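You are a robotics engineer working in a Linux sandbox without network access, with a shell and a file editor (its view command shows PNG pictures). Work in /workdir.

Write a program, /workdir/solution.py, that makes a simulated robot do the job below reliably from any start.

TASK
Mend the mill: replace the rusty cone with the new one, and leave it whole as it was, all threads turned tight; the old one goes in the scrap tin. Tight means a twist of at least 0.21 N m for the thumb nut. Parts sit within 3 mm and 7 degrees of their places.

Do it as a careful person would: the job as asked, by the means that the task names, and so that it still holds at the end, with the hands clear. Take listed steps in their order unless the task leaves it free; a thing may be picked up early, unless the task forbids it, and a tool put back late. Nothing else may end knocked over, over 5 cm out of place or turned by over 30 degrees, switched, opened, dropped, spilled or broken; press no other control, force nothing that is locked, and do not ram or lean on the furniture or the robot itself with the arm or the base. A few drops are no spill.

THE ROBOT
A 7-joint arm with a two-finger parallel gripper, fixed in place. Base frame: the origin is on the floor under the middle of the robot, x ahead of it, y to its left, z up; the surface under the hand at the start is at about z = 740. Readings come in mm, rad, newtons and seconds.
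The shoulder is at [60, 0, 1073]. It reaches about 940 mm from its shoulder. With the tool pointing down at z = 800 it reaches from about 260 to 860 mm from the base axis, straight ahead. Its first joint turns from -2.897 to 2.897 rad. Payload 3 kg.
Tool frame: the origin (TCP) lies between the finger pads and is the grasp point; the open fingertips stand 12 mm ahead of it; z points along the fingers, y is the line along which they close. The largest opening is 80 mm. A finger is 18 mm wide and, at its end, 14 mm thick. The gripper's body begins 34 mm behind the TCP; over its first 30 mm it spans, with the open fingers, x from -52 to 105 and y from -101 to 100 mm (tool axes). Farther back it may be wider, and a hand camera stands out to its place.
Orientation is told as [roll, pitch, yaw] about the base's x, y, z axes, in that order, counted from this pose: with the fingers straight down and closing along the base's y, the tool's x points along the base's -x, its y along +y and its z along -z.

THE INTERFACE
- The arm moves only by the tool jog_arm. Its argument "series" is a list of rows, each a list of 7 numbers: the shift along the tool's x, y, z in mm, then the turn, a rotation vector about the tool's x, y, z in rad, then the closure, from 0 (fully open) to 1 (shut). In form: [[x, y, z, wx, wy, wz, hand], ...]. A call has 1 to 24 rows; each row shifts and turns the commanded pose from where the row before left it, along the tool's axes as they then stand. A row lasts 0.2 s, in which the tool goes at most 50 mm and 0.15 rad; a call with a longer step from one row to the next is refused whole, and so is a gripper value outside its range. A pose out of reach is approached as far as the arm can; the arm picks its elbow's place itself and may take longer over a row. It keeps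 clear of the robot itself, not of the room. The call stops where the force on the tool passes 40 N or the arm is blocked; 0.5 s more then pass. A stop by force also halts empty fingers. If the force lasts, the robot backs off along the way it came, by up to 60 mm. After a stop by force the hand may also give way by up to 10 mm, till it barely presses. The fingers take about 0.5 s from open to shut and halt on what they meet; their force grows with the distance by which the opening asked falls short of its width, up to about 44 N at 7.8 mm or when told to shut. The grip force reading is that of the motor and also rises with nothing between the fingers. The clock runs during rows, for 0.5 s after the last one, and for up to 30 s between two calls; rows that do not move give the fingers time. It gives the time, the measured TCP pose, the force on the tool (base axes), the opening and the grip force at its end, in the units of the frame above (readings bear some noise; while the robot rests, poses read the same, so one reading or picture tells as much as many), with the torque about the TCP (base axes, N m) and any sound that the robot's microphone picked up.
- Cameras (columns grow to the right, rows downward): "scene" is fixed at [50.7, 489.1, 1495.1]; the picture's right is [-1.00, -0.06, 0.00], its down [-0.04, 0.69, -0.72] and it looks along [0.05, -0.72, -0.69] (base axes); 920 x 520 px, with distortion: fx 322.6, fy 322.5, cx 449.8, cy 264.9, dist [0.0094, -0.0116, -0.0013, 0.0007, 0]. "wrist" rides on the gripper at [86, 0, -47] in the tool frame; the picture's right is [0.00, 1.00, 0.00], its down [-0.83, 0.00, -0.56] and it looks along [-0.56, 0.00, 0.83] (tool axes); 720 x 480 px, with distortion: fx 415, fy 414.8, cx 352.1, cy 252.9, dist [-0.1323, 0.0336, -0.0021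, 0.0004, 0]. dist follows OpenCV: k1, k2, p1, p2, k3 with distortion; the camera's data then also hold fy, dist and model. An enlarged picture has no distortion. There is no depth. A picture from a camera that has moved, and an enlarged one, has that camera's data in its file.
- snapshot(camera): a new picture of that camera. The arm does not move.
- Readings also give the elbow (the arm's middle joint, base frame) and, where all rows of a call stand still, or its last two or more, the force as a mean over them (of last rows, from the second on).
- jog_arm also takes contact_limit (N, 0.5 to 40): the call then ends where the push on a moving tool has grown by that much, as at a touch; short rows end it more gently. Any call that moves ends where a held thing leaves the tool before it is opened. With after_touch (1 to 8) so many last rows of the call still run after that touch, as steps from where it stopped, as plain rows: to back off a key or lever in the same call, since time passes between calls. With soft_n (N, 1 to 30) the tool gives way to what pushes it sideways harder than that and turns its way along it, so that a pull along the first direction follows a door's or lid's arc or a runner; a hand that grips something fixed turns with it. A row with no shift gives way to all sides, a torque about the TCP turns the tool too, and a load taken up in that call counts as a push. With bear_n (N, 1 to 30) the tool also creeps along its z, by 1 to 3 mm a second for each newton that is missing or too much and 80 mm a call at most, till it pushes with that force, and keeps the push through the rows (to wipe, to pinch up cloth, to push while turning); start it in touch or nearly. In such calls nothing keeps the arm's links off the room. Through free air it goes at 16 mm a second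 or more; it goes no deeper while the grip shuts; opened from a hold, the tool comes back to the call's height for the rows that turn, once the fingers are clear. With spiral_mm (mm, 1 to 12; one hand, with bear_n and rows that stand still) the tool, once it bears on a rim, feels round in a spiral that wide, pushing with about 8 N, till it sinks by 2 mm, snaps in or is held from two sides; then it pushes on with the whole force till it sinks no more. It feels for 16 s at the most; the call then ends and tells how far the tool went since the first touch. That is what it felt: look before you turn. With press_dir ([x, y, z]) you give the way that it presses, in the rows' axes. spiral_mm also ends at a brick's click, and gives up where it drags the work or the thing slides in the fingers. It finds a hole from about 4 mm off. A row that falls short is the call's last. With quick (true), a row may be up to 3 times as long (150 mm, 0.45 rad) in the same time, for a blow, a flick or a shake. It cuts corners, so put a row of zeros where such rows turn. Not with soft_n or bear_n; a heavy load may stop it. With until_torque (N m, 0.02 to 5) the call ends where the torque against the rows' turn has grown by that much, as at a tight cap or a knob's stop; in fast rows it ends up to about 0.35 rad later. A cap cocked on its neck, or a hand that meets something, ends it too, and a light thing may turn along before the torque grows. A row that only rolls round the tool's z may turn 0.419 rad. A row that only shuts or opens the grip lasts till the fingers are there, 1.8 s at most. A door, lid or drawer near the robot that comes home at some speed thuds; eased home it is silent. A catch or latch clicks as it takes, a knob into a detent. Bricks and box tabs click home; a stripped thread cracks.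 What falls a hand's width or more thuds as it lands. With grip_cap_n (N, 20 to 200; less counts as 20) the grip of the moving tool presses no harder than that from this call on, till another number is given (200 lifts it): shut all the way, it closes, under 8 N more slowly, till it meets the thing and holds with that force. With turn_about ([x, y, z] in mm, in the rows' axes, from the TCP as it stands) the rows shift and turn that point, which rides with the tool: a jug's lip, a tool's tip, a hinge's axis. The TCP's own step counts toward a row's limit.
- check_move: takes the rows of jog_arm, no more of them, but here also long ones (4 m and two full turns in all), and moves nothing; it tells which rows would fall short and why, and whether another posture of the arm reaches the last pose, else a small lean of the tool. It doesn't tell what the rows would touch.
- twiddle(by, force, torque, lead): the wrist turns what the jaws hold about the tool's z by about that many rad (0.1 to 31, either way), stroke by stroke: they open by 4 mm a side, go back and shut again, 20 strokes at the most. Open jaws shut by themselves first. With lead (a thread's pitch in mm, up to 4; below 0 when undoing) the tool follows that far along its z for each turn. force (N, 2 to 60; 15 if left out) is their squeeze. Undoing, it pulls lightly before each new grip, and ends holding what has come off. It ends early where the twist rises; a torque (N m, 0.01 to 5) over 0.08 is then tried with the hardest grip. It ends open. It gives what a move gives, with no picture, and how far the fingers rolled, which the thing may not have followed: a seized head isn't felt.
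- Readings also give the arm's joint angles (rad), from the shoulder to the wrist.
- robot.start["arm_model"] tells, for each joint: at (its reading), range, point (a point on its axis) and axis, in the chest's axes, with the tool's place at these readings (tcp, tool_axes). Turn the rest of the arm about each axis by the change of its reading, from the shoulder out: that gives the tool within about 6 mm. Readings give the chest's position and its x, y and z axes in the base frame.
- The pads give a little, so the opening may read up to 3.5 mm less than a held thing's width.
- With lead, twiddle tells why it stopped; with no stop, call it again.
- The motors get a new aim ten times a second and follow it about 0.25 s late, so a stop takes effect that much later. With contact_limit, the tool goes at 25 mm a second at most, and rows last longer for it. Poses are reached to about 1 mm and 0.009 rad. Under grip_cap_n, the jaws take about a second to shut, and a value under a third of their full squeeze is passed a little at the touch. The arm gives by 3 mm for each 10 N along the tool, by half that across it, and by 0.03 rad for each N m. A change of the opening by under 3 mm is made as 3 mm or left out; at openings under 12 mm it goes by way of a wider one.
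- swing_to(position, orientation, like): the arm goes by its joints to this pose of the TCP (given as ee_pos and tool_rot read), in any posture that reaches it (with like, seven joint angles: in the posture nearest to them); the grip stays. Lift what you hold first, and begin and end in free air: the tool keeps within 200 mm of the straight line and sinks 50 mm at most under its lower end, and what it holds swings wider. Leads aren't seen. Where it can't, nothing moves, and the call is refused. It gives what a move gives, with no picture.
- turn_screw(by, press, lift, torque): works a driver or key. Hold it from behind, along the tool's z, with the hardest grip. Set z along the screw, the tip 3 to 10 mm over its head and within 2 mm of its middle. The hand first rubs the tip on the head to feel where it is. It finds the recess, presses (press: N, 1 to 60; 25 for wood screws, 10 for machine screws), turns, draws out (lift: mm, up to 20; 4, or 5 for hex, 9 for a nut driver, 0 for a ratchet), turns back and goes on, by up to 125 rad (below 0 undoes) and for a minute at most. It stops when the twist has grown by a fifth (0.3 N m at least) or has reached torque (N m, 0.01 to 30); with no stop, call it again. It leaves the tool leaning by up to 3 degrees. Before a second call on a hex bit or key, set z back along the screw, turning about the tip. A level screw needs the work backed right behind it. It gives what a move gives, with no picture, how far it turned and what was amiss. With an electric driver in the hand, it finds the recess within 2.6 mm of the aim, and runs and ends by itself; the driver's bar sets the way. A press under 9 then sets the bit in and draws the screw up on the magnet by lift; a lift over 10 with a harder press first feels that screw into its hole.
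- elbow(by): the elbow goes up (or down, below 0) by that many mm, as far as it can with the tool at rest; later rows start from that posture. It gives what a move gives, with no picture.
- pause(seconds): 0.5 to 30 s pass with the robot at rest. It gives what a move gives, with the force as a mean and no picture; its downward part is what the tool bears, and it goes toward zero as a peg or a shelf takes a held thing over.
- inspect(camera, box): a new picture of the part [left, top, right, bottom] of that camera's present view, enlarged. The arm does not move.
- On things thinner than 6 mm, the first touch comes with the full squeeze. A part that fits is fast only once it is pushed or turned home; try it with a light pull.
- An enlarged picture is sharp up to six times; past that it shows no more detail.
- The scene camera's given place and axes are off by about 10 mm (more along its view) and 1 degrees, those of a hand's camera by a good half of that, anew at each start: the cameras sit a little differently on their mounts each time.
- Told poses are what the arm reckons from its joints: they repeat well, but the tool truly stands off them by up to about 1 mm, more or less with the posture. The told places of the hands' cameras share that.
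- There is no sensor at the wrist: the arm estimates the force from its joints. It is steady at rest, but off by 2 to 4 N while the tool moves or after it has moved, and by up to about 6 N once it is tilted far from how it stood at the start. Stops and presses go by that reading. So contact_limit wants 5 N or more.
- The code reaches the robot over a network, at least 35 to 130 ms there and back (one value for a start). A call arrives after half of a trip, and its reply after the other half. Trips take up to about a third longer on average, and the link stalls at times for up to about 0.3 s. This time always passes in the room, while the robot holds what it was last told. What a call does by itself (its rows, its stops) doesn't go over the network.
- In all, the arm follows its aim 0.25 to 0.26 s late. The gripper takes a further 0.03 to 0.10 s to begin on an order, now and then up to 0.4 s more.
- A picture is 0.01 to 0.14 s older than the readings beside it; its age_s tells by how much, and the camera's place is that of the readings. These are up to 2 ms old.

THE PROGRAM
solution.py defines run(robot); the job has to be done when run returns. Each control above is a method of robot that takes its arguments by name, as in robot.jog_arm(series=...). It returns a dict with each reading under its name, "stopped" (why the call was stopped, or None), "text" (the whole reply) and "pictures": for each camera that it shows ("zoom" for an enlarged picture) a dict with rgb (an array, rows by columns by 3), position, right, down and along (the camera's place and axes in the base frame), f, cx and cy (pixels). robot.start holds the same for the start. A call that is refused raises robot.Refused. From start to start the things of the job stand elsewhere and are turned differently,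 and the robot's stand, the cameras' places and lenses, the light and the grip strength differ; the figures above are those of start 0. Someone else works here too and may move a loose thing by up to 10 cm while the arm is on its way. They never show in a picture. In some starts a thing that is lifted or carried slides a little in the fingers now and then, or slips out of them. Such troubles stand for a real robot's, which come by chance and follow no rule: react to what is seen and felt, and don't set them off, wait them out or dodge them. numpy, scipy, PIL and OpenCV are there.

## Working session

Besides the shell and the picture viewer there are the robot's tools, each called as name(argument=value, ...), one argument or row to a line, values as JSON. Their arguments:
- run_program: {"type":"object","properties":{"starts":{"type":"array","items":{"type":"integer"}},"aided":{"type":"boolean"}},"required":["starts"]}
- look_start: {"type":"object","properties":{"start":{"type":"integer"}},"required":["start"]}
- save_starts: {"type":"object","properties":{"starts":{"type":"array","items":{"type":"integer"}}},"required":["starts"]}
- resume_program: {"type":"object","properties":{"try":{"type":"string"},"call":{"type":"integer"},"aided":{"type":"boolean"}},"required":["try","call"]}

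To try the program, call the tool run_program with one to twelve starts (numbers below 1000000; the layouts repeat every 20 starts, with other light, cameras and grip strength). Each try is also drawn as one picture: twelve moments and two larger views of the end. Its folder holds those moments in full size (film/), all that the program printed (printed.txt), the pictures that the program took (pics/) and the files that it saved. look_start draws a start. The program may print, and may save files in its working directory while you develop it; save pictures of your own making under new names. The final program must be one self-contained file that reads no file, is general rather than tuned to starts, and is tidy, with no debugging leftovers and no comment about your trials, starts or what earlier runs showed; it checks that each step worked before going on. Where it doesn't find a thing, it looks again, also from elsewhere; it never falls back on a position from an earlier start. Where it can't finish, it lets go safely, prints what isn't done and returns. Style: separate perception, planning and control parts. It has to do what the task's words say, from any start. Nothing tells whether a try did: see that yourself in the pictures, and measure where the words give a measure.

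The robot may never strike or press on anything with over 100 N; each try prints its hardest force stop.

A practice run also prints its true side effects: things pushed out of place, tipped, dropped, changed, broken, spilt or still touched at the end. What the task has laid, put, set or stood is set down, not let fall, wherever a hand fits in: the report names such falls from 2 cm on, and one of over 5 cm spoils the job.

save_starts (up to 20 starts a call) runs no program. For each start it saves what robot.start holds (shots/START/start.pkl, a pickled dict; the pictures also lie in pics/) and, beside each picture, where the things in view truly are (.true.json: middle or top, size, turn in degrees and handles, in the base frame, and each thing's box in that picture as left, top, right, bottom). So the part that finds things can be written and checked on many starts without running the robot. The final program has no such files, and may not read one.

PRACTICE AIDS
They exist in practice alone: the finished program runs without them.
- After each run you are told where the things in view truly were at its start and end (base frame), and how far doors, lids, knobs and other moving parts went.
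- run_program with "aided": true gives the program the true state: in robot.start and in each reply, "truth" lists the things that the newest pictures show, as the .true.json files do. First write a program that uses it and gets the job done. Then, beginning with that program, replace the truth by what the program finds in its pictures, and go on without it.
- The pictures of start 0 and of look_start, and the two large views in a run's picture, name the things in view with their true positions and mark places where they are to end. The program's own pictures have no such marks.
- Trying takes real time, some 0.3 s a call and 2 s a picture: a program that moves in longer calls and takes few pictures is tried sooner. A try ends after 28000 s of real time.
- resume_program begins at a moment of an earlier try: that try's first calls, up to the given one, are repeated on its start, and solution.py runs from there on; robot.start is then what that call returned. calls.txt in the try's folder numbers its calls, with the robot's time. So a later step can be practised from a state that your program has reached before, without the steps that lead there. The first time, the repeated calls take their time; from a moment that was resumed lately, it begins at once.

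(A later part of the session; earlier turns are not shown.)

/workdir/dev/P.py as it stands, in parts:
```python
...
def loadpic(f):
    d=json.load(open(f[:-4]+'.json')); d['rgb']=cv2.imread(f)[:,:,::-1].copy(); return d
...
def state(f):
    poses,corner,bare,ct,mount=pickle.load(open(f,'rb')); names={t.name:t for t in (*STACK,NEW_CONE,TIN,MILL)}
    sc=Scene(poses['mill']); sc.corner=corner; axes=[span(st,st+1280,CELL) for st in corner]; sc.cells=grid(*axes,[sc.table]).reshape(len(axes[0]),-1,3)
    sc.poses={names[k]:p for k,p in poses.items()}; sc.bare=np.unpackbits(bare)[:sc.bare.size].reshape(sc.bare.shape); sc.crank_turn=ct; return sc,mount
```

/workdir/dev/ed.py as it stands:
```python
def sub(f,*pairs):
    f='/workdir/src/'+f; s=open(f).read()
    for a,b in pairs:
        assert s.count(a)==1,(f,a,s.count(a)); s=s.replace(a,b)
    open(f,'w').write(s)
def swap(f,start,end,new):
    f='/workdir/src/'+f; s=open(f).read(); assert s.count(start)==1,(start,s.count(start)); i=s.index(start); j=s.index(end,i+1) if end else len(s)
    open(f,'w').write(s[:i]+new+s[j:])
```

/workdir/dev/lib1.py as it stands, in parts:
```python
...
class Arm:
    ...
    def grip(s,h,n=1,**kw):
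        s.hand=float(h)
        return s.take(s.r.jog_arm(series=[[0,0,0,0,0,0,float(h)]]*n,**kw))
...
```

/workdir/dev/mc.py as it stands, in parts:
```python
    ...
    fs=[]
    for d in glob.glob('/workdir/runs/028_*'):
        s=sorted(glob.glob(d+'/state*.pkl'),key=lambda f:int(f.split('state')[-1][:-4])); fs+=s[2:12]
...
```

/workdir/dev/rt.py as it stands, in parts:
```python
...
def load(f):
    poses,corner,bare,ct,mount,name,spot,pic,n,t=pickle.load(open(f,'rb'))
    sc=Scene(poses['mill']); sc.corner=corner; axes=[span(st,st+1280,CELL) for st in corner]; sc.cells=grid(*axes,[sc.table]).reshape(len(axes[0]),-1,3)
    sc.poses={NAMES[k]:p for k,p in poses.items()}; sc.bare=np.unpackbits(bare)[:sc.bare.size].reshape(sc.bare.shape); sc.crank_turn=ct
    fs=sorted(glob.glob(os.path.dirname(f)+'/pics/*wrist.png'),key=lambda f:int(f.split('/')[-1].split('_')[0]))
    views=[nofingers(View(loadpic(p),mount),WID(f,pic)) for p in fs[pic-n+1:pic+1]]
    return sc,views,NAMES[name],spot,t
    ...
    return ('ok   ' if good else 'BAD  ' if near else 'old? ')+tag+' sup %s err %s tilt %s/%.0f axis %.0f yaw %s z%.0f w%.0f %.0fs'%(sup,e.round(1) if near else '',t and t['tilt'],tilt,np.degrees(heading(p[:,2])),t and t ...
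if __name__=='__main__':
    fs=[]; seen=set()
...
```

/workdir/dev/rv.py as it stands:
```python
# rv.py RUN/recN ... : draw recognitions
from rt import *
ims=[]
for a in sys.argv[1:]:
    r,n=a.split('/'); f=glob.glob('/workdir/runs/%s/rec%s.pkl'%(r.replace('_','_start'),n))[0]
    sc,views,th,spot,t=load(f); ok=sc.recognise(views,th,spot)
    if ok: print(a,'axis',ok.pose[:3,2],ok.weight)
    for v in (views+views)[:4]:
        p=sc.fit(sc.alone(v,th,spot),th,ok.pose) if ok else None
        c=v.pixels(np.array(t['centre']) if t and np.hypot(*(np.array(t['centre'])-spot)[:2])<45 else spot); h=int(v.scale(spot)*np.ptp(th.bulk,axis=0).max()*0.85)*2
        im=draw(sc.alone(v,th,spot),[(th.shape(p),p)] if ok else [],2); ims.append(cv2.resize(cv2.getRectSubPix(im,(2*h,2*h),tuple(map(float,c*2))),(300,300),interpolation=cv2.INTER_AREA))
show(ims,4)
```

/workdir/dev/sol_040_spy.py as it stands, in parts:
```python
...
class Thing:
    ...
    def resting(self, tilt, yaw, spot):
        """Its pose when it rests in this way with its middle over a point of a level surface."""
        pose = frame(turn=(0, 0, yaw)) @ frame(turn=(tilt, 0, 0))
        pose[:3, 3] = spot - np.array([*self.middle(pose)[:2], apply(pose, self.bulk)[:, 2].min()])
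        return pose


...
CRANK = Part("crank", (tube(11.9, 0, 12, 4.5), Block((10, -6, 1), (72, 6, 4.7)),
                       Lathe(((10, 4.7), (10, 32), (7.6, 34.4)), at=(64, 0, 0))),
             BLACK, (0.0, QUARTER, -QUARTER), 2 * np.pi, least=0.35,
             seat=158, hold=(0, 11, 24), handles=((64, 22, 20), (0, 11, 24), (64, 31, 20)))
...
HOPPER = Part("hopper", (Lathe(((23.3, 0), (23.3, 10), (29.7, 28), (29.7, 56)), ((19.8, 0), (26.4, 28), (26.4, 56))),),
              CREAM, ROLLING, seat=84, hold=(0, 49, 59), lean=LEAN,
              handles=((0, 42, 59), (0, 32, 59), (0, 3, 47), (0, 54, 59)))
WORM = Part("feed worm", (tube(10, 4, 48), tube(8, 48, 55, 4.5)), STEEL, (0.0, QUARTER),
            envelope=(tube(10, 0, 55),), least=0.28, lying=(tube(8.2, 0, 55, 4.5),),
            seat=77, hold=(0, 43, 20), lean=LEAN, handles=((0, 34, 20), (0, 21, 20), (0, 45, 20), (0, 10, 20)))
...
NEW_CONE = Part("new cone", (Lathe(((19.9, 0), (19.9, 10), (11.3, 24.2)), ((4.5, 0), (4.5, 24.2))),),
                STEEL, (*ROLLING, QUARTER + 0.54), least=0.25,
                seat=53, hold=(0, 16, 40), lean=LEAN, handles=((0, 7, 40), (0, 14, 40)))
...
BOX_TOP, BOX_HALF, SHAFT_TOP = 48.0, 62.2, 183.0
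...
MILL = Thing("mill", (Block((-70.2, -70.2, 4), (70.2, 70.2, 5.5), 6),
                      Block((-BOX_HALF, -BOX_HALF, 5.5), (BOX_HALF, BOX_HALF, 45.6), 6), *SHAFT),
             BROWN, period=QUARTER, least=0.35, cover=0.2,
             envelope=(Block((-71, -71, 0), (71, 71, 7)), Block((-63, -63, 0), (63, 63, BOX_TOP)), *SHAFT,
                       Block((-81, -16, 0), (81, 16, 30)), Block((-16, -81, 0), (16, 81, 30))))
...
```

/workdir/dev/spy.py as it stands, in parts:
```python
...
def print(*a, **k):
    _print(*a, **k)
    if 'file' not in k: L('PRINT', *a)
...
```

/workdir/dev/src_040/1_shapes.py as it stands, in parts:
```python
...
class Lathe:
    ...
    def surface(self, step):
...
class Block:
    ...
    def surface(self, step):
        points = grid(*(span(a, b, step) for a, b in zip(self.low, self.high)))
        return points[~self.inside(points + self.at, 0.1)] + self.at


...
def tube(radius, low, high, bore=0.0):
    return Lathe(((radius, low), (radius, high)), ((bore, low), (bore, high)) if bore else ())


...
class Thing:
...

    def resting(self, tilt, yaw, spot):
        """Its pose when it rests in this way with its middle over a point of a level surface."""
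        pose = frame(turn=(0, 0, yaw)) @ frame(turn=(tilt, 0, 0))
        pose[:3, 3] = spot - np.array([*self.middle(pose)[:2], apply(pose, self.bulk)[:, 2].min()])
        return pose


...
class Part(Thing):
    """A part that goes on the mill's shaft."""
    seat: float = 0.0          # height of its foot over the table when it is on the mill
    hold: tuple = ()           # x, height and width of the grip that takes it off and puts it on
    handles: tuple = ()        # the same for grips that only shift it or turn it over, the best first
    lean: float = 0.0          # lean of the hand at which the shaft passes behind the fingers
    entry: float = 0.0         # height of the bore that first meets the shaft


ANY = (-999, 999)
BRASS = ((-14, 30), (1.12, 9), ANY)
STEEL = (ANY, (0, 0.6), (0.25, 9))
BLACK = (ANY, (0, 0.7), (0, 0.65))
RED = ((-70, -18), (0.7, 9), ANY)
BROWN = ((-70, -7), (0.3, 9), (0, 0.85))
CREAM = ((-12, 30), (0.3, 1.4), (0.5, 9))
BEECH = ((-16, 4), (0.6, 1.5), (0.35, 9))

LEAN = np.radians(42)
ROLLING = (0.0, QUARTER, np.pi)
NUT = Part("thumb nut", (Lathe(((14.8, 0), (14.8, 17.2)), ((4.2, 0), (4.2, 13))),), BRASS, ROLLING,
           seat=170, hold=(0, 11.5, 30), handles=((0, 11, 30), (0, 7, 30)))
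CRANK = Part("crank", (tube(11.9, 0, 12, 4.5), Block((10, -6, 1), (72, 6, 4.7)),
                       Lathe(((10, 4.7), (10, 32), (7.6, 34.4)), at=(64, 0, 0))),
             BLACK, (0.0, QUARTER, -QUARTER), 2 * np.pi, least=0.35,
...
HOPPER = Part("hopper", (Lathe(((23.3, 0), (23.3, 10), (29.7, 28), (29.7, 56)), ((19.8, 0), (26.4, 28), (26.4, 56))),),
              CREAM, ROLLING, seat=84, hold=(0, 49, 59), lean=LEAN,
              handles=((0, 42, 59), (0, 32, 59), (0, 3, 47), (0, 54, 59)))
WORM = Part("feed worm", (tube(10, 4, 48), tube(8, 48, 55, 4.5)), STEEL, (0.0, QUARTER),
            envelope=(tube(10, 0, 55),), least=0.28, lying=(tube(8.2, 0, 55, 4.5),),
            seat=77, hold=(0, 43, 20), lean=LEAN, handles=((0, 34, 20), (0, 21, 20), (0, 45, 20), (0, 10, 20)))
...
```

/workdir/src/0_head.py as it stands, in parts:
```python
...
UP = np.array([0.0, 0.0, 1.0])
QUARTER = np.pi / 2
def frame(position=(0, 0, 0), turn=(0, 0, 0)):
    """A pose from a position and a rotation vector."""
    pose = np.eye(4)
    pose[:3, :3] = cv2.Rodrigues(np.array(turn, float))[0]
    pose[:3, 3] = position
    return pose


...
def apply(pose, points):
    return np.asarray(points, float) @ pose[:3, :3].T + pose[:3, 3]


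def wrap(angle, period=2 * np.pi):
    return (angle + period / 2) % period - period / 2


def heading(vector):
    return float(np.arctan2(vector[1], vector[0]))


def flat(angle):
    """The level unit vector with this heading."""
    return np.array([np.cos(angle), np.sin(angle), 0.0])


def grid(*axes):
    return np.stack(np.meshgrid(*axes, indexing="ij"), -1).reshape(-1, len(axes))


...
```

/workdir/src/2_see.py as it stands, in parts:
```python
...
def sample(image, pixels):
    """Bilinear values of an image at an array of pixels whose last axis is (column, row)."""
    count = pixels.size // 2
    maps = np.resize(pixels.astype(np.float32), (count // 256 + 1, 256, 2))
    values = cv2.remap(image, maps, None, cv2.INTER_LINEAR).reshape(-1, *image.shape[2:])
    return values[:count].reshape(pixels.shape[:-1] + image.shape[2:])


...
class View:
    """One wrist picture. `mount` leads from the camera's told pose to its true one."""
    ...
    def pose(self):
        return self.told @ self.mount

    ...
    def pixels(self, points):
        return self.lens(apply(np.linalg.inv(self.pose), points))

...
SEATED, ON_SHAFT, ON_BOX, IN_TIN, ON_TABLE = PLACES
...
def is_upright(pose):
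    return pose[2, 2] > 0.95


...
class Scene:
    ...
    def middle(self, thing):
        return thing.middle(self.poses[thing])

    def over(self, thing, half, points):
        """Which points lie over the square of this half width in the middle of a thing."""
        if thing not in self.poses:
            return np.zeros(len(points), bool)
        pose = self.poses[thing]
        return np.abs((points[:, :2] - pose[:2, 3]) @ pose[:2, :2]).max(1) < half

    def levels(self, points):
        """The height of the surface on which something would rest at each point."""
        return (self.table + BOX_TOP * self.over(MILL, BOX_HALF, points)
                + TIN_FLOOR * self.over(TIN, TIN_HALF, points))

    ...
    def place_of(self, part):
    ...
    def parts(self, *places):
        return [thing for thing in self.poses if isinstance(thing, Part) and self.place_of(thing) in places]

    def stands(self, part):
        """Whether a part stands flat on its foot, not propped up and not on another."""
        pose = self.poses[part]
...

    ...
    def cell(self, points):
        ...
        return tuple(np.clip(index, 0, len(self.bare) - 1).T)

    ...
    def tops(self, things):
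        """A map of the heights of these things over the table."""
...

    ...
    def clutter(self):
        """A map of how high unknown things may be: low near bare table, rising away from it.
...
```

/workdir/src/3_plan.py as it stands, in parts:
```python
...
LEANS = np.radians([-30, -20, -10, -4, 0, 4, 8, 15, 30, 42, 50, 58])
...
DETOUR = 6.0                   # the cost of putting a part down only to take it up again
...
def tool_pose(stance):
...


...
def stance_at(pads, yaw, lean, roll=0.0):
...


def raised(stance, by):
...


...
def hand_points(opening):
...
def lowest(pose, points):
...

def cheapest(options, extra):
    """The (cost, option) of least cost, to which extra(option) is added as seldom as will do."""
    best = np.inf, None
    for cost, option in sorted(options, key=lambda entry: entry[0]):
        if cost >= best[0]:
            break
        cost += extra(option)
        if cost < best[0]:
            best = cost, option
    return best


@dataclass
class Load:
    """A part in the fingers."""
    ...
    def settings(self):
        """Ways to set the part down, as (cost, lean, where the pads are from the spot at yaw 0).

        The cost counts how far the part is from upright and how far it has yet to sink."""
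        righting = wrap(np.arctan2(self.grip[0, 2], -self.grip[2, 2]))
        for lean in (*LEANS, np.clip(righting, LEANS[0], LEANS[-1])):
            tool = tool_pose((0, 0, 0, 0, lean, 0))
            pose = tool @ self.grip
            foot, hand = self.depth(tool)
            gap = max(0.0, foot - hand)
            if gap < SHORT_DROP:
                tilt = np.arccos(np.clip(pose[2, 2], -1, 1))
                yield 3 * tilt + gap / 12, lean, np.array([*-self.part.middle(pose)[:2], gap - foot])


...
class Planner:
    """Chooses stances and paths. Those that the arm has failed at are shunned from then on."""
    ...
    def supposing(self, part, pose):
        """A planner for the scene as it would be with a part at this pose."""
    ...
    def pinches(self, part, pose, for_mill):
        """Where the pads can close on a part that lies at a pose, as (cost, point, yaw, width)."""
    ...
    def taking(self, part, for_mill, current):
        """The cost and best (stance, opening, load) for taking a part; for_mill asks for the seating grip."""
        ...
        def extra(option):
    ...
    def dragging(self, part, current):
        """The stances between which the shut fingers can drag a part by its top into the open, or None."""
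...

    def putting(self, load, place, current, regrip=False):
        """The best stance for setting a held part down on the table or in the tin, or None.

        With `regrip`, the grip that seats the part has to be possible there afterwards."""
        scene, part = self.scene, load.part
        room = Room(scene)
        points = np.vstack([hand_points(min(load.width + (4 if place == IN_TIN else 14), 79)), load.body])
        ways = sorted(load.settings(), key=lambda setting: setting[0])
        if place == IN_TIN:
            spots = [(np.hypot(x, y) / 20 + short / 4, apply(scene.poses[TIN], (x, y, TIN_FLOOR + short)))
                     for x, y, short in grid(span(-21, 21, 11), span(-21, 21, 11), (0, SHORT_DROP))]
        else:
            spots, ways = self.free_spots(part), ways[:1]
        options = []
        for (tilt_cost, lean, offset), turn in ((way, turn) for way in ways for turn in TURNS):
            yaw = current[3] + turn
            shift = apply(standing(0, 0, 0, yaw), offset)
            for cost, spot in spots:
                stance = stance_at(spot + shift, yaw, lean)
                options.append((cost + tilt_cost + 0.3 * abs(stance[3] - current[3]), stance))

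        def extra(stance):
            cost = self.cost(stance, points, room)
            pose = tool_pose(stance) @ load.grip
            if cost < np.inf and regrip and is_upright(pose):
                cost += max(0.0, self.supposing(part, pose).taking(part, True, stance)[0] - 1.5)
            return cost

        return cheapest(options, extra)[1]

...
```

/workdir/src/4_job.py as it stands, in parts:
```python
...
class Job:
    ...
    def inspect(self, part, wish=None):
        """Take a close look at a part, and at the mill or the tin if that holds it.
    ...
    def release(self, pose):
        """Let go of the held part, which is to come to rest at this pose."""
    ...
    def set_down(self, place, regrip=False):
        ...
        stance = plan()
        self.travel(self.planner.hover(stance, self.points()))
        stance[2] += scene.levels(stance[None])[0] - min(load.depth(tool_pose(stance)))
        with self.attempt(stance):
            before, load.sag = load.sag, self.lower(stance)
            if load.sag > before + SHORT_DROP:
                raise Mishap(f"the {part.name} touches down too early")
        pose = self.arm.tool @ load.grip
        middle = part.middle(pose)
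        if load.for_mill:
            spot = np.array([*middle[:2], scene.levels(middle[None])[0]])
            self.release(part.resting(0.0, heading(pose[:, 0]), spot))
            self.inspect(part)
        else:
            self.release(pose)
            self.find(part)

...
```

View /workdir/v/a.png

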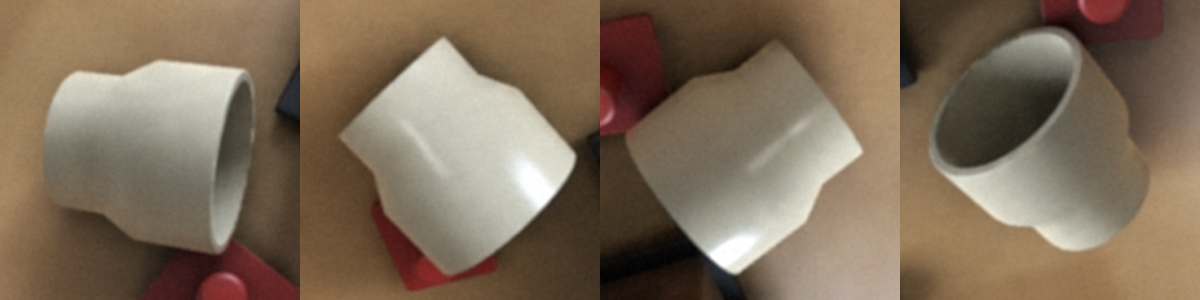

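```bash
cd /workdir/dev; cat > t1.py <<'E'
from rt import *
sc,views,th,spot,t=load('/workdir/runs/044_start11/rec32.pkl'); print(spot,t)
for v in views:
    px=v.pixels(np.array(t['centre'])+grid((-12,0,12),(-12,0,12),(0,)))
    print([np.round(sample(c.astype(np.float32),px),2) for c in v.colours])
# hopper tint statistics over runs
import re
vals=[]
for d in sorted(glob.glob('/workdir/runs/04[014]_start*')):
    st=sorted(glob.glob(d+'/state*.pkl'),key=lambda f:int(f.split('state')[-1][:-4]))
    if not st: continue
    sc,mount=state(st[0]); fs=sorted(glob.glob(d+'/pics/*wrist.png'),key=lambda f:int(f.split('/')[-1].split('_')[0]))
    out=[]
    for f in fs[4:10]:
        v=View(loadpic(f),mount); c=apply(sc.poses[HOPPER],(0,0,32)); e=v.pose[:3,3]-c; e[2]=0; e/=np.linalg.norm(e); s=np.cross(UP,e)
        pts=np.array([c+29*(e*np.cos(a)+s*np.sin(a))+UP*z for a in np.linspace(-0.9,0.9,7) for z in (0,4,8)])
        px=v.pixels(pts); out.append([sample(ch.astype(np.float32),px) for ch in v.colours])
    o=np.concatenate(out,1); print(d.split('/')[-1],*[np.percentile(x,[10,50,90]).round(2) for x in o])
E
python3 t1.py
```

```text
[569.47 117.33 767.73] {'name': 'seed hopper', 'centre': [562.0, 115.0, 769.0], 'size': [59.0, 59.0, 56.0], 'yaw': -58.0, 'tilt': 77, 'foot_top_z': [722.0, 816.0], 'n': 185}
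[array([12.56, 26.14, 33.  , 17.26, 26.04, 35.67, 15.87, 23.67, 34.99], dtype=float32), array([0.42, 0.31, 0.22, 0.45, 0.34, 0.23, 0.47, 0.34, 0.25], dtype=float32), array([0.84, 1.07, 1.41, 0.83, 1.01, 1.36, 0.83, 0.96, 1.29], dtype=float32)]
[array([25.46, 31.  , 31.49, 26.96, 32.71, 31.88, 25.74, 32.47, 36.3 ], dtype=float32), array([0.28, 0.2 , 0.21, 0.29, 0.22, 0.21, 0.29, 0.21, 0.17], dtype=float32), array([1.29, 1.51, 1.61, 1.22, 1.48, 1.59, 1.19, 1.46, 1.59], dtype=float32)]
[array([11.44, 21.18, 28.62,  7.46, 17.19, 26.99,  9.81, 15.28, 24.84], dtype=float32), array([0.54, 0.31, 0.24, 0.54, 0.43, 0.33, 0.59, 0.47, 0.33], dtype=float32), array([0.91, 1.17, 1.34, 0.89, 0.93, 1.12, 0.85, 0.86, 1.04], dtype=float32)]
[array([10.75, 24.33, 30.48, 13.71, 21.34, 28.53, 12.87, 16.66, 15.99], dtype=float32), array([0.48, 0.36, 0.23, 0.49, 0.36, 0.25, 0.52, 0.6 , 0.63], dtype=float32), array([0.77, 0.95, 1.22, 0.73, 0.86, 1.14, 0.71, 0.24, 0.32], dtype=float32)]
040_start41 [-18.07  -6.91  10.59] [0.26 0.86 1.14] [0.54 0.84 1.38]
040_start42 [-17.18   1.38   8.11] [0.25 0.74 1.04] [0.66 0.84 1.44]
040_start43 [-16.36  -3.53   9.93] [0.38 0.83 1.1 ] [0.55 1.   1.37]
040_start44 [-19.49  -4.56  12.43] [0.26 0.88 1.07] [0.44 0.9  1.52]
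040_start45 [-19.55  -6.1   18.92] [0.2  0.78 1.05] [0.63 0.83 1.51]
040_start46 [-16.15   0.14   8.63] [0.29 0.76 0.91] [0.65 0.81 1.44]
040_start47 [-20.79  -5.45  18.35] [0.21 0.84 1.1 ] [0.54 0.92 1.49]
040_start48 [-14.77  -2.97  15.09] [0.32 0.72 1.11] [0.58 0.81 1.37]
040_start49 [-15.7   -3.83   6.29] [0.33 0.79 0.99] [0.59 0.83 1.43]
040_start50 [-22.13  -7.13  10.33] [0.23 0.72 1.11] [0.57 0.94 1.44]
040_start51 [-16.85  -3.84  12.11] [0.32 0.73 1.09] [0.6  0.84 1.44]
040_start52 [-16.    -3.87  11.77] [0.37 0.75 1.09] [0.6  0.93 1.48]
041_start13 [-16.35  -5.06   8.63] [0.22 0.81 1.09] [0.45 1.   1.39]
041_start14 [-14.71  -3.59  11.34] [0.26 0.78 0.98] [0.64 0.95 1.51]
041_start15 [-17.5   -5.14  18.38] [0.23 0.79 1.03] [0.64 0.87 1.56]
041_start16 [-8.44  3.7  10.08] [0.41 0.77 0.9 ] [0.61 0.85 1.52]
041_start17 [-14.36  -5.39  11.27] [0.35 0.85 1.11] [0.61 0.85 1.5 ]
041_start18 [-18.77  -4.7   12.08] [0.27 0.75 1.  ] [0.62 0.88 1.49]
041_start19 [-14.42  -1.8   13.57] [0.4  0.74 1.02] [0.6  0.95 1.5 ]
041_start20 [-14.73  -4.58   9.96] [0.28 0.79 1.08] [0.59 0.88 1.34]
041_start22 [-13.31   1.9    7.48] [0.17 0.7  0.84] [0.66 0.89 1.56]
041_start27 [-16.91  -5.66  14.12] [0.28 0.83 1.06] [0.61 0.94 1.49]
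044_start0 [-15.09  -1.8   11.05] [0.35 0.72 0.97] [0.61 0.86 1.55]
044_start1 [-14.63  -2.18  11.19] [0.31 0.82 1.05] [0.63 0.81 1.4 ]
044_start11 [-15.95  -3.59  16.57] [0.25 0.75 1.04] [0.56 0.8  1.45]
044_start12 [-19.55  -2.38  30.86] [0.23 0.81 1.15] [0.42 0.98 1.47]
044_start3 [-19.01  -3.75  11.94] [0.29 0.78 0.99] [0.65 0.9  1.49]
044_start4 [-18.66  -6.62  16.75] [0.29 0.77 1.09] [0.56 0.83 1.5 ]
044_start5 [-20.65  -6.05  14.91] [0.18 0.78 1.06] [0.61 0.87 1.47]
044_start6 [-10.74   3.83  19.1 ] [0.31 0.74 0.86] [0.63 0.82 1.64]
044_start8 [-17.66  -3.09  12.25] [0.35 0.75 1.04] [0.61 0.82 1.26]
044_start9 [-14.44  -1.82  17.51] [0.41 0.83 1.  ] [0.52 0.85 1.44]
```

```bash
cd /workdir/dev; python3 rv.py 044_12/22 044_12/68 044_12/86 044_12/105
```

```text
044_12/22 axis [0. 0. 1.] 399.8409257500052
044_12/68 axis [0.13 0.99 0.  ] 99.35087838293587
044_12/86 axis [0.1 1.  0. ] 106.2989094258777
044_12/105 axis [-0.35 -0.94  0.  ] 90.82021098617673
```

View /workdir/v/a.png

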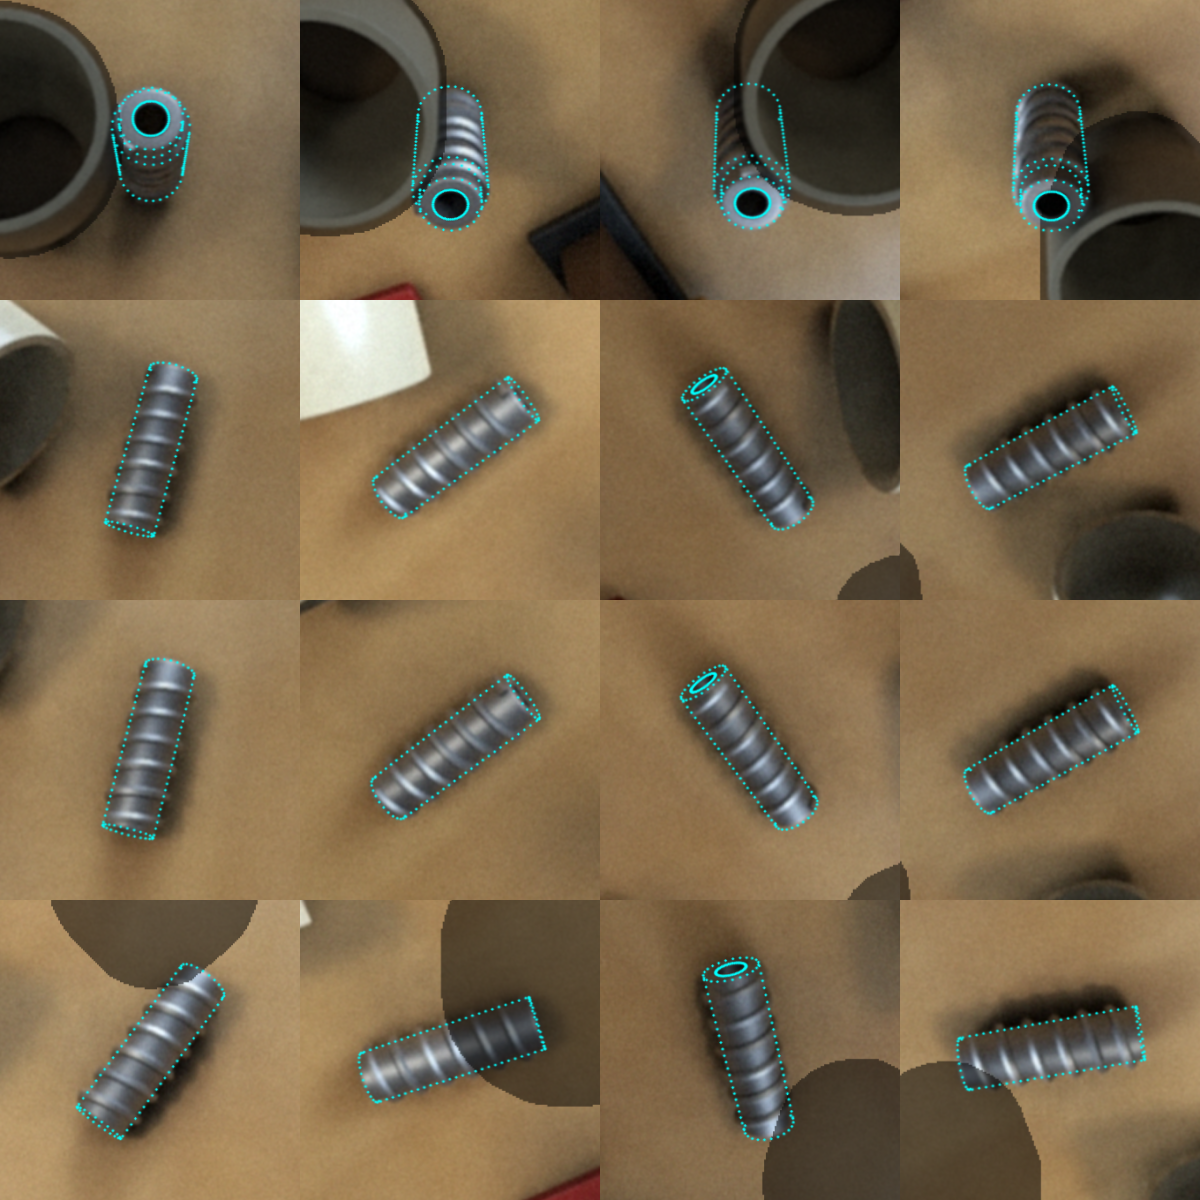

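```bash
cd /workdir/dev; cat > mc2.py <<'E'
# Monte Carlo: planner-only righting of a dropped part
from P import *
from multiprocessing import Pool
import collections
def fall(part,pose,level):
    tilt=np.arccos(np.clip(pose[2,2],-1,1)); tip=np.arctan2(*np.ptp(part.bulk,axis=0)[1:])*0.9
    rest=0 if tilt<tip else QUARTER if tilt<np.pi-tip else np.pi
    if part is WORM and rest==np.pi: return part.resting(0,0,np.r_[part.middle(pose)[:2],level])
    m=part.middle(pose); t=frame(turn=(rest-tilt)*flat(heading(pose[:,2])+QUARTER))@pose
    t[:3,3]+=np.r_[(m-part.middle(t))[:2],level-lowest(t,part.bulk)]; return t
def setup(f,seed):
    rng=np.random.default_rng(seed); sc,_=state(f)
    parked=[p for p in sc.parts(ON_TABLE)]
    part=parked[rng.integers(len(parked))]; home=sc.middle(part); del sc.poses[part]; mill=sc.poses[MILL][:3,3]
    h=np.maximum(sc.clutter(),sc.tops(sc.poses))
    for _ in range(200):
        u=np.clip(rng.uniform(-0.3,1.5),0,1); p=mill+(home-mill)*u+np.r_[rng.normal(0,45,2),0]; p[2]=sc.levels(p[None])[0]
        tilt=0.0 if rng.random()<0.3 else (0,QUARTER,QUARTER,np.pi if len(part.tilts)>2 and part is not CRANK else QUARTER)[rng.integers(1,4)]
        pose=part.resting(tilt,rng.uniform(0,6.28),p); b=apply(pose,part.bulk)
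        if np.all(h[sc.cell(b)]+sc.table<=b[:,2]+1) and (p[2]==sc.table or sc.over(MILL,BOX_HALF-6,p[None])[0]): break
    else: return None
    sc.poses[part]=pose; return sc,part,tilt
def case(a):
    r=setup(*a)
    if not r: return
    sc,part,tilt=r; pl=Planner(sc); cur=stance_at((560,200,1050),0.5,0); t0=time.process_time(); seq=[]; where=sc.place_of(part); res='STALL'
    for n in range(7):
        if sc.stands(part):
            if pl.taking(part,True,cur)[0]<DETOUR+2 or (part is NEW_CONE and n>2): res='ok'; break
        c,o=pl.taking(part,False,cur); who=part
        if not o and hasattr(pl,'blocker'):
            who=pl.blocker(part,cur)
            if who: o=pl.taking(who,False,cur)[1]; seq.append('shift')
        if not o:
            d=pl.dragging(part,cur)
            if d is None: res='NOGRIP'; break
            sc.poses[part]=frame(d[1][:3]-d[0][:3])@sc.poses[part]; seq.append('drag'); continue
        st,_,load=o; del sc.poses[who]
        put=pl.putting(load,ON_TABLE,st,True)
        if put is None: res='NOPUT'; break
        pose=tool_pose(put)@load.grip; sc.poses[who]=fall(who,pose,sc.table); cur=raised(put,150)*[1,1,1,1,0,0]
        seq.append('%.0f>%.0f:%.0f'%(np.degrees(st[4]),np.degrees(put[4]),np.degrees(np.arccos(np.clip(pose[2,2],-1,1)))))
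    return res,part.name,round(np.degrees(tilt)),where,seq,time.process_time()-t0,a[0].split('/')[-2],a[1]
def cases(N):
    fs=[]
    for d in sorted(glob.glob('/workdir/runs/040_*')+glob.glob('/workdir/runs/028_*')):
        s=sorted(glob.glob(d+'/state*.pkl'),key=lambda f:int(f.split('state')[-1][:-4])); fs+=s[2:12]
    fs.sort(); rng=np.random.default_rng(0); return [(fs[rng.integers(len(fs))],i) for i in range(N)]
if __name__=='__main__':
    with Pool(2) as P_: R=[r for r in P_.map(case,cases(int(sys.argv[1])),1) if r]
    print(collections.Counter(r[0] for r in R),'time',np.percentile([r[5] for r in R],[50,90,100]))
    for t in (0,90,180): print(t,sorted(collections.Counter(len(r[4]) for r in R if r[2]==t).items()))
    for r in R:
        if r[0]!='ok' or len(r[4])>1+(r[2]==180)+1 or 'drag' in r[4] or 'shift' in r[4]: print(*r[:5],*r[6:])
E
time python3 mc2.py 200
```

```text
Still running in the background as job /tmp/bash_jobs.1000/e46a17427e5e (pid 12306).
```

```bash
cat /tmp/bash_jobs.1000/e46a17427e5e/stdout /tmp/bash_jobs.1000/e46a17427e5e/stderr | cut -c1-200
```

```text
Counter({'ok': 180, 'STALL': 19, 'NOGRIP': 1}) time [ 2.17 12.35 91.75]
0 [(0, 43), (1, 9)]
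90 [(0, 1), (1, 68), (2, 22), (3, 4), (7, 17)]
180 [(2, 30), (3, 4), (7, 2)]
STALL feed worm 90 on the table ['30>-30:30', '-10>-30:70', '-4>58:28', '-4>58:28', '30>58:62', '-4>58:28', '30>58:62'] 028_start14 8
ok thumb nut 180 on the table ['drag', '0>58:122', '-10>50:30'] 040_start52 14
ok crank 90 on the table ['0>58:32', '-4>58:28', '42>42:0'] 040_start49 21
STALL new cone 180 on the table ['-10>58:112', '30>58:62', '30>58:62', '30>58:62', '30>58:62', '30>58:62', '30>58:62'] 028_start10 23
ok thumb nut 90 on the table ['-4>-30:90', '-30>42:90', '0>50:40'] 040_start41 24
STALL crank 90 on the table ['drag', '30>58:62', '8>58:40', '8>58:40', '8>58:40', '8>58:40', '8>58:40'] 040_start42 38
STALL feed worm 90 on the table ['8>58:40', '42>58:74', '42>58:74', '42>58:74', '42>58:74', '42>58:74', '42>58:74'] 028_start10 41
ok new cone 180 on the table ['drag', '-30>58:92', '-20>50:20'] 040_start46 57
STALL crank 90 on the table ['0>58:32', '42>58:74', '42>58:74', '42>58:74', '42>58:74', '42>58:74', '42>58:74'] 040_start47 62
ok feed worm 90 on the table ['15>-30:45', '15>58:47', '-30>58:2'] 028_start19 70
STALL feed worm 90 on the table ['42>-30:18', '30>58:62', '30>58:62', '50>58:82', '30>58:62', '50>58:82', '30>58:62'] 040_start43 78
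STALL feed worm 90 on the table ['42>-30:18', '15>58:47', '15>58:47', '15>58:47', '15>58:47', '15>58:47', '15>58:47'] 040_start47 84
ok crank 90 on the table ['drag', '-4>58:28'] 040_start45 85
STALL crank 90 on the table ['8>58:40', '0>58:32', '0>58:32', '0>58:32', '0>58:32', '0>58:32', '0>58:32'] 040_start50 91
ok lid 90 on the box ['-30>-30:90', '4>58:36', '30>30:0'] 028_start16 92
STALL feed worm 90 on the table ['drag', '0>58:32', '-10>58:22', '-10>58:22', '-10>58:22', '-10>58:22', '-10>58:22'] 040_start49 99
STALL crank 90 on the table ['30>58:62', '15>58:47', '15>58:47', '15>58:47', '15>58:47', '15>58:47', '15>58:47'] 028_start16 103
ok new cone 90 on the table ['drag', '-4>50:36'] 028_start12 107
STALL feed worm 90 on the table ['-20>-30:80', '30>58:62', '30>58:62', '30>50:70', '30>50:70', '30>50:70', '30>50:70'] 040_start48 134
STALL thumb nut 180 on the table ['4>58:126', '15>50:55', '15>50:55', '15>50:55', '15>50:55', '15>50:55', '15>50:55'] 040_start43 149
STALL feed worm 90 on the table ['drag', '30>-30:30', '15>58:47', '30>58:62', '30>58:62', '30>58:62', '30>58:62'] 040_start41 151
STALL feed worm 90 on the table ['-10>-10:90', '0>58:32', '8>58:40', '8>58:40', '8>58:40', '8>58:40', '8>58:40'] 040_start45 153
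NOGRIP new cone 90 on the box [] 040_start52 155
ok new cone 90 on the table ['drag', '-4>50:36'] 040_start51 157
STALL crank 90 on the table ['8>58:40', '30>58:62', '30>58:62', '30>58:62', '30>58:62', '30>58:62', '30>58:62'] 028_start10 158
STALL feed worm 90 on the table ['15>58:47', '15>58:47', '15>58:47', '15>58:47', '15>58:47', '15>58:47', '15>58:47'] 040_start51 175
STALL feed worm 90 on the table ['30>-30:30', '15>-30:45', '15>-30:45', '15>-30:45', '15>-30:45', '15>-30:45', '15>-30:45'] 028_start13 177
STALL feed worm 90 on the table ['42>-30:18', '8>-30:52', '8>-30:52', '8>-30:52', '8>-30:52', '8>-30:52', '8>-30:52'] 040_start51 181
STALL crank 90 on the table ['drag', '0>58:32', '30>58:62', '30>58:62', '30>58:62', '30>58:62', '30>58:62'] 040_start50 197

real	10m48.405s
user	21m15.544s
sys	0m1.665s
```

```bash
cd /workdir; cat dev/ed.py; cp -r src dev/src_044; cat > /tmp/e1.py <<'E'
import sys; sys.path.insert(0,'/workdir/dev')
from ed import *
sub('/workdir/src/1_shapes.py',
('''    def resting(self, tilt, yaw, spot):
        """Its pose when it rests in this way with its middle over a point of a level surface."""
        pose = frame(turn=(0, 0, yaw)) @ frame(turn=(tilt, 0, 0))
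        pose[:3, 3] = spot - np.array([*self.middle(pose)[:2], apply(pose, self.bulk)[:, 2].min()])
        return pose
''','''    def placed(self, pose, spot):
        """A pose shifted so that it rests with its middle over a point of a level surface."""
        return frame(spot - np.array([*self.middle(pose)[:2], apply(pose, self.bulk)[:, 2].min()])) @ pose

    def resting(self, tilt, yaw, spot):
        return self.placed(frame(turn=(0, 0, yaw)) @ frame(turn=(tilt, 0, 0)), spot)
'''),
('''    entry: float = 0.0         # height of the bore that first meets the shaft
''','''    entry: float = 0.0         # height of the bore that first meets the shaft
    reversible: bool = False   # whether its two ends are alike

    def toppling(self, pose):
        """The tilt at which it comes to rest if it is let go at a pose, and the turn that it makes till then."""
        tilt = np.arccos(np.clip(pose[2, 2], -1, 1))
        tipping = 0.8 * np.arctan2(*np.ptp(self.bulk, axis=0)[1:])
        rest = 0.0 if tilt < tipping else QUARTER if tilt < np.pi - tipping else np.pi
        return rest % np.pi if self.reversible else rest, rest - tilt

    def fallen(self, pose, level):
        """The pose in which it comes to rest on a level surface if it is let go at this one."""
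        rest, turn = self.toppling(pose)
        spot = np.array([*self.middle(pose)[:2], level])
        if rest == 0:
            return self.resting(0.0, heading(pose[:, 0]), spot)
        return self.placed(frame(turn=turn * flat(heading(pose[:, 2]) + QUARTER)) @ pose, spot)
'''),
('CREAM = ((-12, 30), (0.3, 1.4), (0.5, 9))','CREAM = ((-20, 45), (0.1, 1.4), (0.5, 9))'),
('CREAM, ROLLING, seat=84','CREAM, (*ROLLING, QUARTER - 0.22), seat=84'),
('least=0.28, lying=(tube(8.2, 0, 55, 4.5),),','least=0.28, lying=(tube(8.2, 0, 55, 4.5),), reversible=True,'),
)
sub('/workdir/src/3_plan.py',
('''        The cost counts how far the part is from upright and how far it has yet to sink."""
        righting = wrap(np.arctan2(self.grip[0, 2], -self.grip[2, 2]))
''','''        The cost counts how far from upright the part will rest, and how far it has to topple and sink."""
        righting = wrap(np.arctan2(self.grip[0, 2], -self.grip[2, 2]), np.pi if self.part.reversible else 2 * np.pi)
'''),
('''                tilt = np.arccos(np.clip(pose[2, 2], -1, 1))
                yield 3 * tilt + gap / 12, lean, np.array([*-self.part.middle(pose)[:2], gap - foot])
''','''                rest, turn = self.part.toppling(pose)
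                cost = 4 * rest + (1 if rest else 3) * abs(turn) + gap / 12
                yield cost, lean, np.array([*-self.part.middle(pose)[:2], gap - foot])
'''),
('''        With `regrip`, the grip that seats the part has to be possible there afterwards."""''',
'''        There has to be room afterwards to right it if it lies on its side, or with `regrip` to seat it."""'''),
('''            pose = tool_pose(stance) @ load.grip
            if cost < np.inf and regrip and is_upright(pose):
                cost += max(0.0, self.supposing(part, pose).taking(part, True, stance)[0] - 1.5)
            return cost
''','''            if cost == np.inf or place == IN_TIN:
                return cost
            pose = part.fallen(tool_pose(stance) @ load.grip, scene.table)
            if not is_upright(pose):
                return cost + min(self.righting(part, pose, room), DETOUR)
            return cost + (max(0.0, self.supposing(part, pose).taking(part, True, stance)[0] - 1.5) if regrip else 0)
'''),
('''    def putting(self, load''','''    def righting(self, part, pose, room):
        """The cost of a grip on a lying part from which the hand can lean far enough to stand it up."""
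        costs = []
        for (_, pads, yaw, width), lean in zip(self.pinches(part, pose, False), (LEANS[-1], LEANS[0])):
            stance = stance_at((*pads[:2], max(pads[2], self.scene.table + 15)), yaw, lean)
            costs.append(self.cost(stance, hand_points(min(width + 18, 79)), room))
        return min(costs)

    def putting(self, load'''),
)
sub('/workdir/src/4_job.py',
('''        middle = part.middle(pose)
        if load.for_mill:
            spot = np.array([*middle[:2], scene.levels(middle[None])[0]])
            self.release(part.resting(0.0, heading(pose[:, 0]), spot))
            self.inspect(part)
''','''        if load.for_mill:
            self.release(part.fallen(pose, scene.levels(part.middle(pose)[None])[0]))
            self.inspect(part)
'''))
E
python3 /tmp/e1.py; cd dev; sed -i 's/tip=np.arctan2(\*np.ptp(part.bulk,axis=0)\[1:\])\*0.9/tip=np.arctan2(*np.ptp(part.bulk,axis=0)[1:])*0.85/' mc2.py
cat >> mc2.py <<'E'
E
cat > mc3.py <<'E'
from mc2 import *
C=cases(200)
with Pool(2) as P_:
    for r in P_.imap(case,[C[int(i)] for i in sys.argv[1:]]): print(*r[:5],'%.0fs'%r[5],*r[6:],flush=True)
E
timeout 560 python3 mc3.py 8 23 38 41 62 78 84 91 99 103 134 149 151 153 158 175 177 181 197
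```

```text
def sub(f,*pairs):
    f='/workdir/src/'+f; s=open(f).read()
    for a,b in pairs:
        assert s.count(a)==1,(f,a,s.count(a)); s=s.replace(a,b)
    open(f,'w').write(s)
def swap(f,start,end,new):
    f='/workdir/src/'+f; s=open(f).read(); assert s.count(start)==1,(start,s.count(start)); i=s.index(start); j=s.index(end,i+1) if end else len(s)
    open(f,'w').write(s[:i]+new+s[j:])
STALL feed worm 90 on the table ['30>-30:30', '-10>-30:70', '-4>58:28', '-4>58:28', '30>58:62', '-4>58:28', '30>58:62'] 8s 028_start14 8
STALL new cone 180 on the table ['-10>58:112', '30>58:62', '30>58:62', '30>58:62', '30>58:62', '30>58:62', '30>58:62'] 7s 028_start10 23
STALL crank 90 on the table ['drag', '30>58:62', '8>58:40', '8>58:40', '8>58:40', '8>58:40', '8>58:40'] 7s 040_start42 38
STALL feed worm 90 on the table ['8>58:40', '42>58:74', '42>58:74', '42>58:74', '42>58:74', '42>58:74', '42>58:74'] 8s 028_start10 41
STALL crank 90 on the table ['0>58:32', '42>58:74', '42>58:74', '42>58:74', '42>58:74', '42>58:74', '42>58:74'] 3s 040_start47 62
STALL feed worm 90 on the table ['42>-30:18', '30>58:62', '30>58:62', '50>58:82', '30>58:62', '50>58:82', '30>58:62'] 10s 040_start43 78
STALL feed worm 90 on the table ['42>-30:18', '15>58:47', '15>58:47', '15>58:47', '15>58:47', '15>58:47', '15>58:47'] 9s 040_start47 84
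STALL crank 90 on the table ['8>58:40', '0>58:32', '0>58:32', '0>58:32', '0>58:32', '0>58:32', '0>58:32'] 6s 040_start50 91
STALL feed worm 90 on the table ['drag', '0>58:32', '-10>58:22', '-10>58:22', '-10>58:22', '-10>58:22', '-10>58:22'] 9s 040_start49 99
STALL crank 90 on the table ['30>58:62', '15>58:47', '15>58:47', '15>58:47', '15>58:47', '15>58:47', '15>58:47'] 5s 028_start16 103
STALL feed worm 90 on the table ['-20>-30:80', '30>58:62', '30>58:62', '30>50:70', '30>50:70', '30>50:70', '30>50:70'] 10s 040_start48 134
STALL thumb nut 180 on the table ['4>58:126', '15>50:55', '15>50:55', '15>50:55', '15>50:55', '15>50:55', '15>50:55'] 10s 040_start43 149
STALL feed worm 90 on the table ['drag', '30>-30:30', '15>58:47', '30>58:62', '30>58:62', '30>58:62', '30>58:62'] 8s 040_start41 151
STALL feed worm 90 on the table ['-10>-10:90', '0>58:32', '8>58:40', '8>58:40', '8>58:40', '8>58:40', '8>58:40'] 11s 040_start45 153
STALL crank 90 on the table ['8>58:40', '30>58:62', '30>58:62', '30>58:62', '30>58:62', '30>58:62', '30>58:62'] 5s 028_start10 158
STALL feed worm 90 on the table ['15>58:47', '15>58:47', '15>58:47', '15>58:47', '15>58:47', '15>58:47', '15>58:47'] 8s 040_start51 175
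STALL feed worm 90 on the table ['30>-30:30', '15>-30:45', '15>-30:45', '15>-30:45', '15>-30:45', '15>-30:45', '15>-30:45'] 7s 028_start13 177
STALL feed worm 90 on the table ['42>-30:18', '8>-30:52', '8>-30:52', '8>-30:52', '8>-30:52', '8>-30:52', '8>-30:52'] 13s 040_start51 181
STALL crank 90 on the table ['drag', '0>58:32', '30>58:62', '30>58:62', '30>58:62', '30>58:62', '30>58:62'] 11s 040_start50 197Traceback (most recent call last):
  File "/tmp/e1.py", line 3, in <module>
    sub('/workdir/src/1_shapes.py',
    ~~~^^^^^^^^^^^^^^^^^^^^^^^^^^^^
    ('''    def resting(self, tilt, yaw, spot):
    ^^^^^^^^^^^^^^^^^^^^^^^^^^^^^^^^^^^^^^^^^^^
    ...<32 lines>...
    ('least=0.28, lying=(tube(8.2, 0, 55, 4.5),),','least=0.28, lying=(tube(8.2, 0, 55, 4.5),), reversible=True,'),
    ^^^^^^^^^^^^^^^^^^^^^^^^^^^^^^^^^^^^^^^^^^^^^^^^^^^^^^^^^^^^^^^^^^^^^^^^^^^^^^^^^^^^^^^^^^^^^^^^^^^^^^^^^^^^^^^
    )
    ^
  File "/workdir/dev/ed.py", line 2, in sub
    f='/workdir/src/'+f; s=open(f).read()
                           ~~~~^^^
FileNotFoundError: [Errno 2] No such file or directory: '/workdir/src//workdir/src/1_shapes.py'
```

```bash
cd /workdir; sed -i "s#'/workdir/src/#'#" /tmp/e1.py; python3 /tmp/e1.py && cd dev && timeout 560 python3 mc3.py 8 23 38 41 62 78 84 91 99 103 134 149 151 153 158 175 177 181 197
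```

```text
ok feed worm 90 on the table ['-30>58:2'] 8s 028_start14 8
ok new cone 180 on the table ['0>50:130', '-30>50:10'] 6s 028_start10 23
ok crank 90 on the table ['drag', '30>30:90', '-30>58:2'] 84s 040_start42 38
ok feed worm 90 on the table ['8>8:90', '-30>58:2'] 21s 028_start10 41
ok crank 90 on the table ['-10>58:22'] 14s 040_start47 62
ok feed worm 90 on the table ['50>-30:10'] 2s 040_start43 78
ok feed worm 90 on the table ['15>15:90', '-30>58:2'] 15s 040_start47 84
ok crank 90 on the table ['8>8:90', '-30>58:2'] 115s 040_start50 91
ok feed worm 90 on the table ['drag', '0>0:90', '-30>58:2'] 6s 040_start49 99
ok crank 90 on the table ['30>30:90', '-30>58:2'] 178s 028_start16 103
ok feed worm 90 on the table ['-20>58:168'] 2s 040_start48 134
ok thumb nut 180 on the table ['4>58:126', '-30>50:10'] 6s 040_start43 149
ok feed worm 90 on the table ['drag', '8>-10:90', '-30>58:2'] 21s 040_start41 151
ok feed worm 90 on the table ['-10>-10:90', '-30>58:2'] 20s 040_start45 153
ok crank 90 on the table ['-10>58:22'] 32s 028_start10 158
ok feed worm 90 on the table ['-20>58:168'] 1s 040_start51 175
ok feed worm 90 on the table ['30>30:90', '-30>58:2'] 8s 028_start13 177
ok feed worm 90 on the table ['50>-30:10'] 4s 040_start51 181
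ok crank 90 on the table ['drag', '-10>58:22'] 187s 040_start50 197
```

```bash
cd /workdir; cat > /tmp/e2.py <<'E'
import sys; sys.path.insert(0,'/workdir/dev')
from ed import *
swap('3_plan.py','def cheapest(','@dataclass\nclass Load','''def cheapest(options, extra, haste=0.0):
    """The (cost, option) of least cost, to which extra(option) is added as seldom as will do.

    With each option that proves possible, the search gets content with one that costs `haste` more."""
    best, slack = (np.inf, None), 0.0
    for cost, option in sorted(options, key=lambda entry: entry[0]):
        if cost + slack >= best[0]:
            break
        cost += extra(option)
        slack += haste * (cost < np.inf)
        if cost < best[0]:
            best = cost, option
    return best


''')
sub('3_plan.py',('''1.5) if regrip else 0)

        return cheapest(options, extra)[1]''','''1.5) if regrip else 0)

        return cheapest(options, extra, 0.02 * regrip)[1]'''))
E
python3 /tmp/e2.py && cd dev && timeout 560 python3 mc3.py 38 41 62 91 103 151 153 158 197 155 14 57 85 107 157
```

```text
ok crank 90 on the table ['drag', '30>30:90', '-30>58:2'] 15s 040_start42 38
ok feed worm 90 on the table ['8>8:90', '-30>58:2'] 4s 028_start10 41
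ok crank 90 on the table ['-10>58:22'] 13s 040_start47 62
ok crank 90 on the table ['8>8:90', '-30>58:2'] 51s 040_start50 91
ok crank 90 on the table ['30>30:90', '-30>58:2'] 29s 028_start16 103
ok feed worm 90 on the table ['drag', '8>-10:90', '-20>58:12'] 10s 040_start41 151
ok feed worm 90 on the table ['-10>-10:90', '-30>58:2'] 5s 040_start45 153
ok crank 90 on the table ['-10>58:22'] 11s 028_start10 158
ok crank 90 on the table ['drag', '-10>58:22'] 39s 040_start50 197
NOGRIP new cone 90 on the box [] 1s 040_start52 155
STALL thumb nut 180 on the table ['drag', '0>50:130', '0>50:130', '0>50:130', '0>50:130', '0>50:130', '0>50:130'] 41s 040_start52 14
ok new cone 180 on the table ['drag', '-30>50:100', '-30>50:10'] 23s 040_start46 57
ok crank 90 on the table ['drag', '-10>58:22'] 15s 040_start45 85
ok new cone 90 on the table ['drag', '-4>50:36'] 6s 028_start12 107
ok new cone 90 on the table ['drag', '-4>50:36'] 7s 040_start51 157
```

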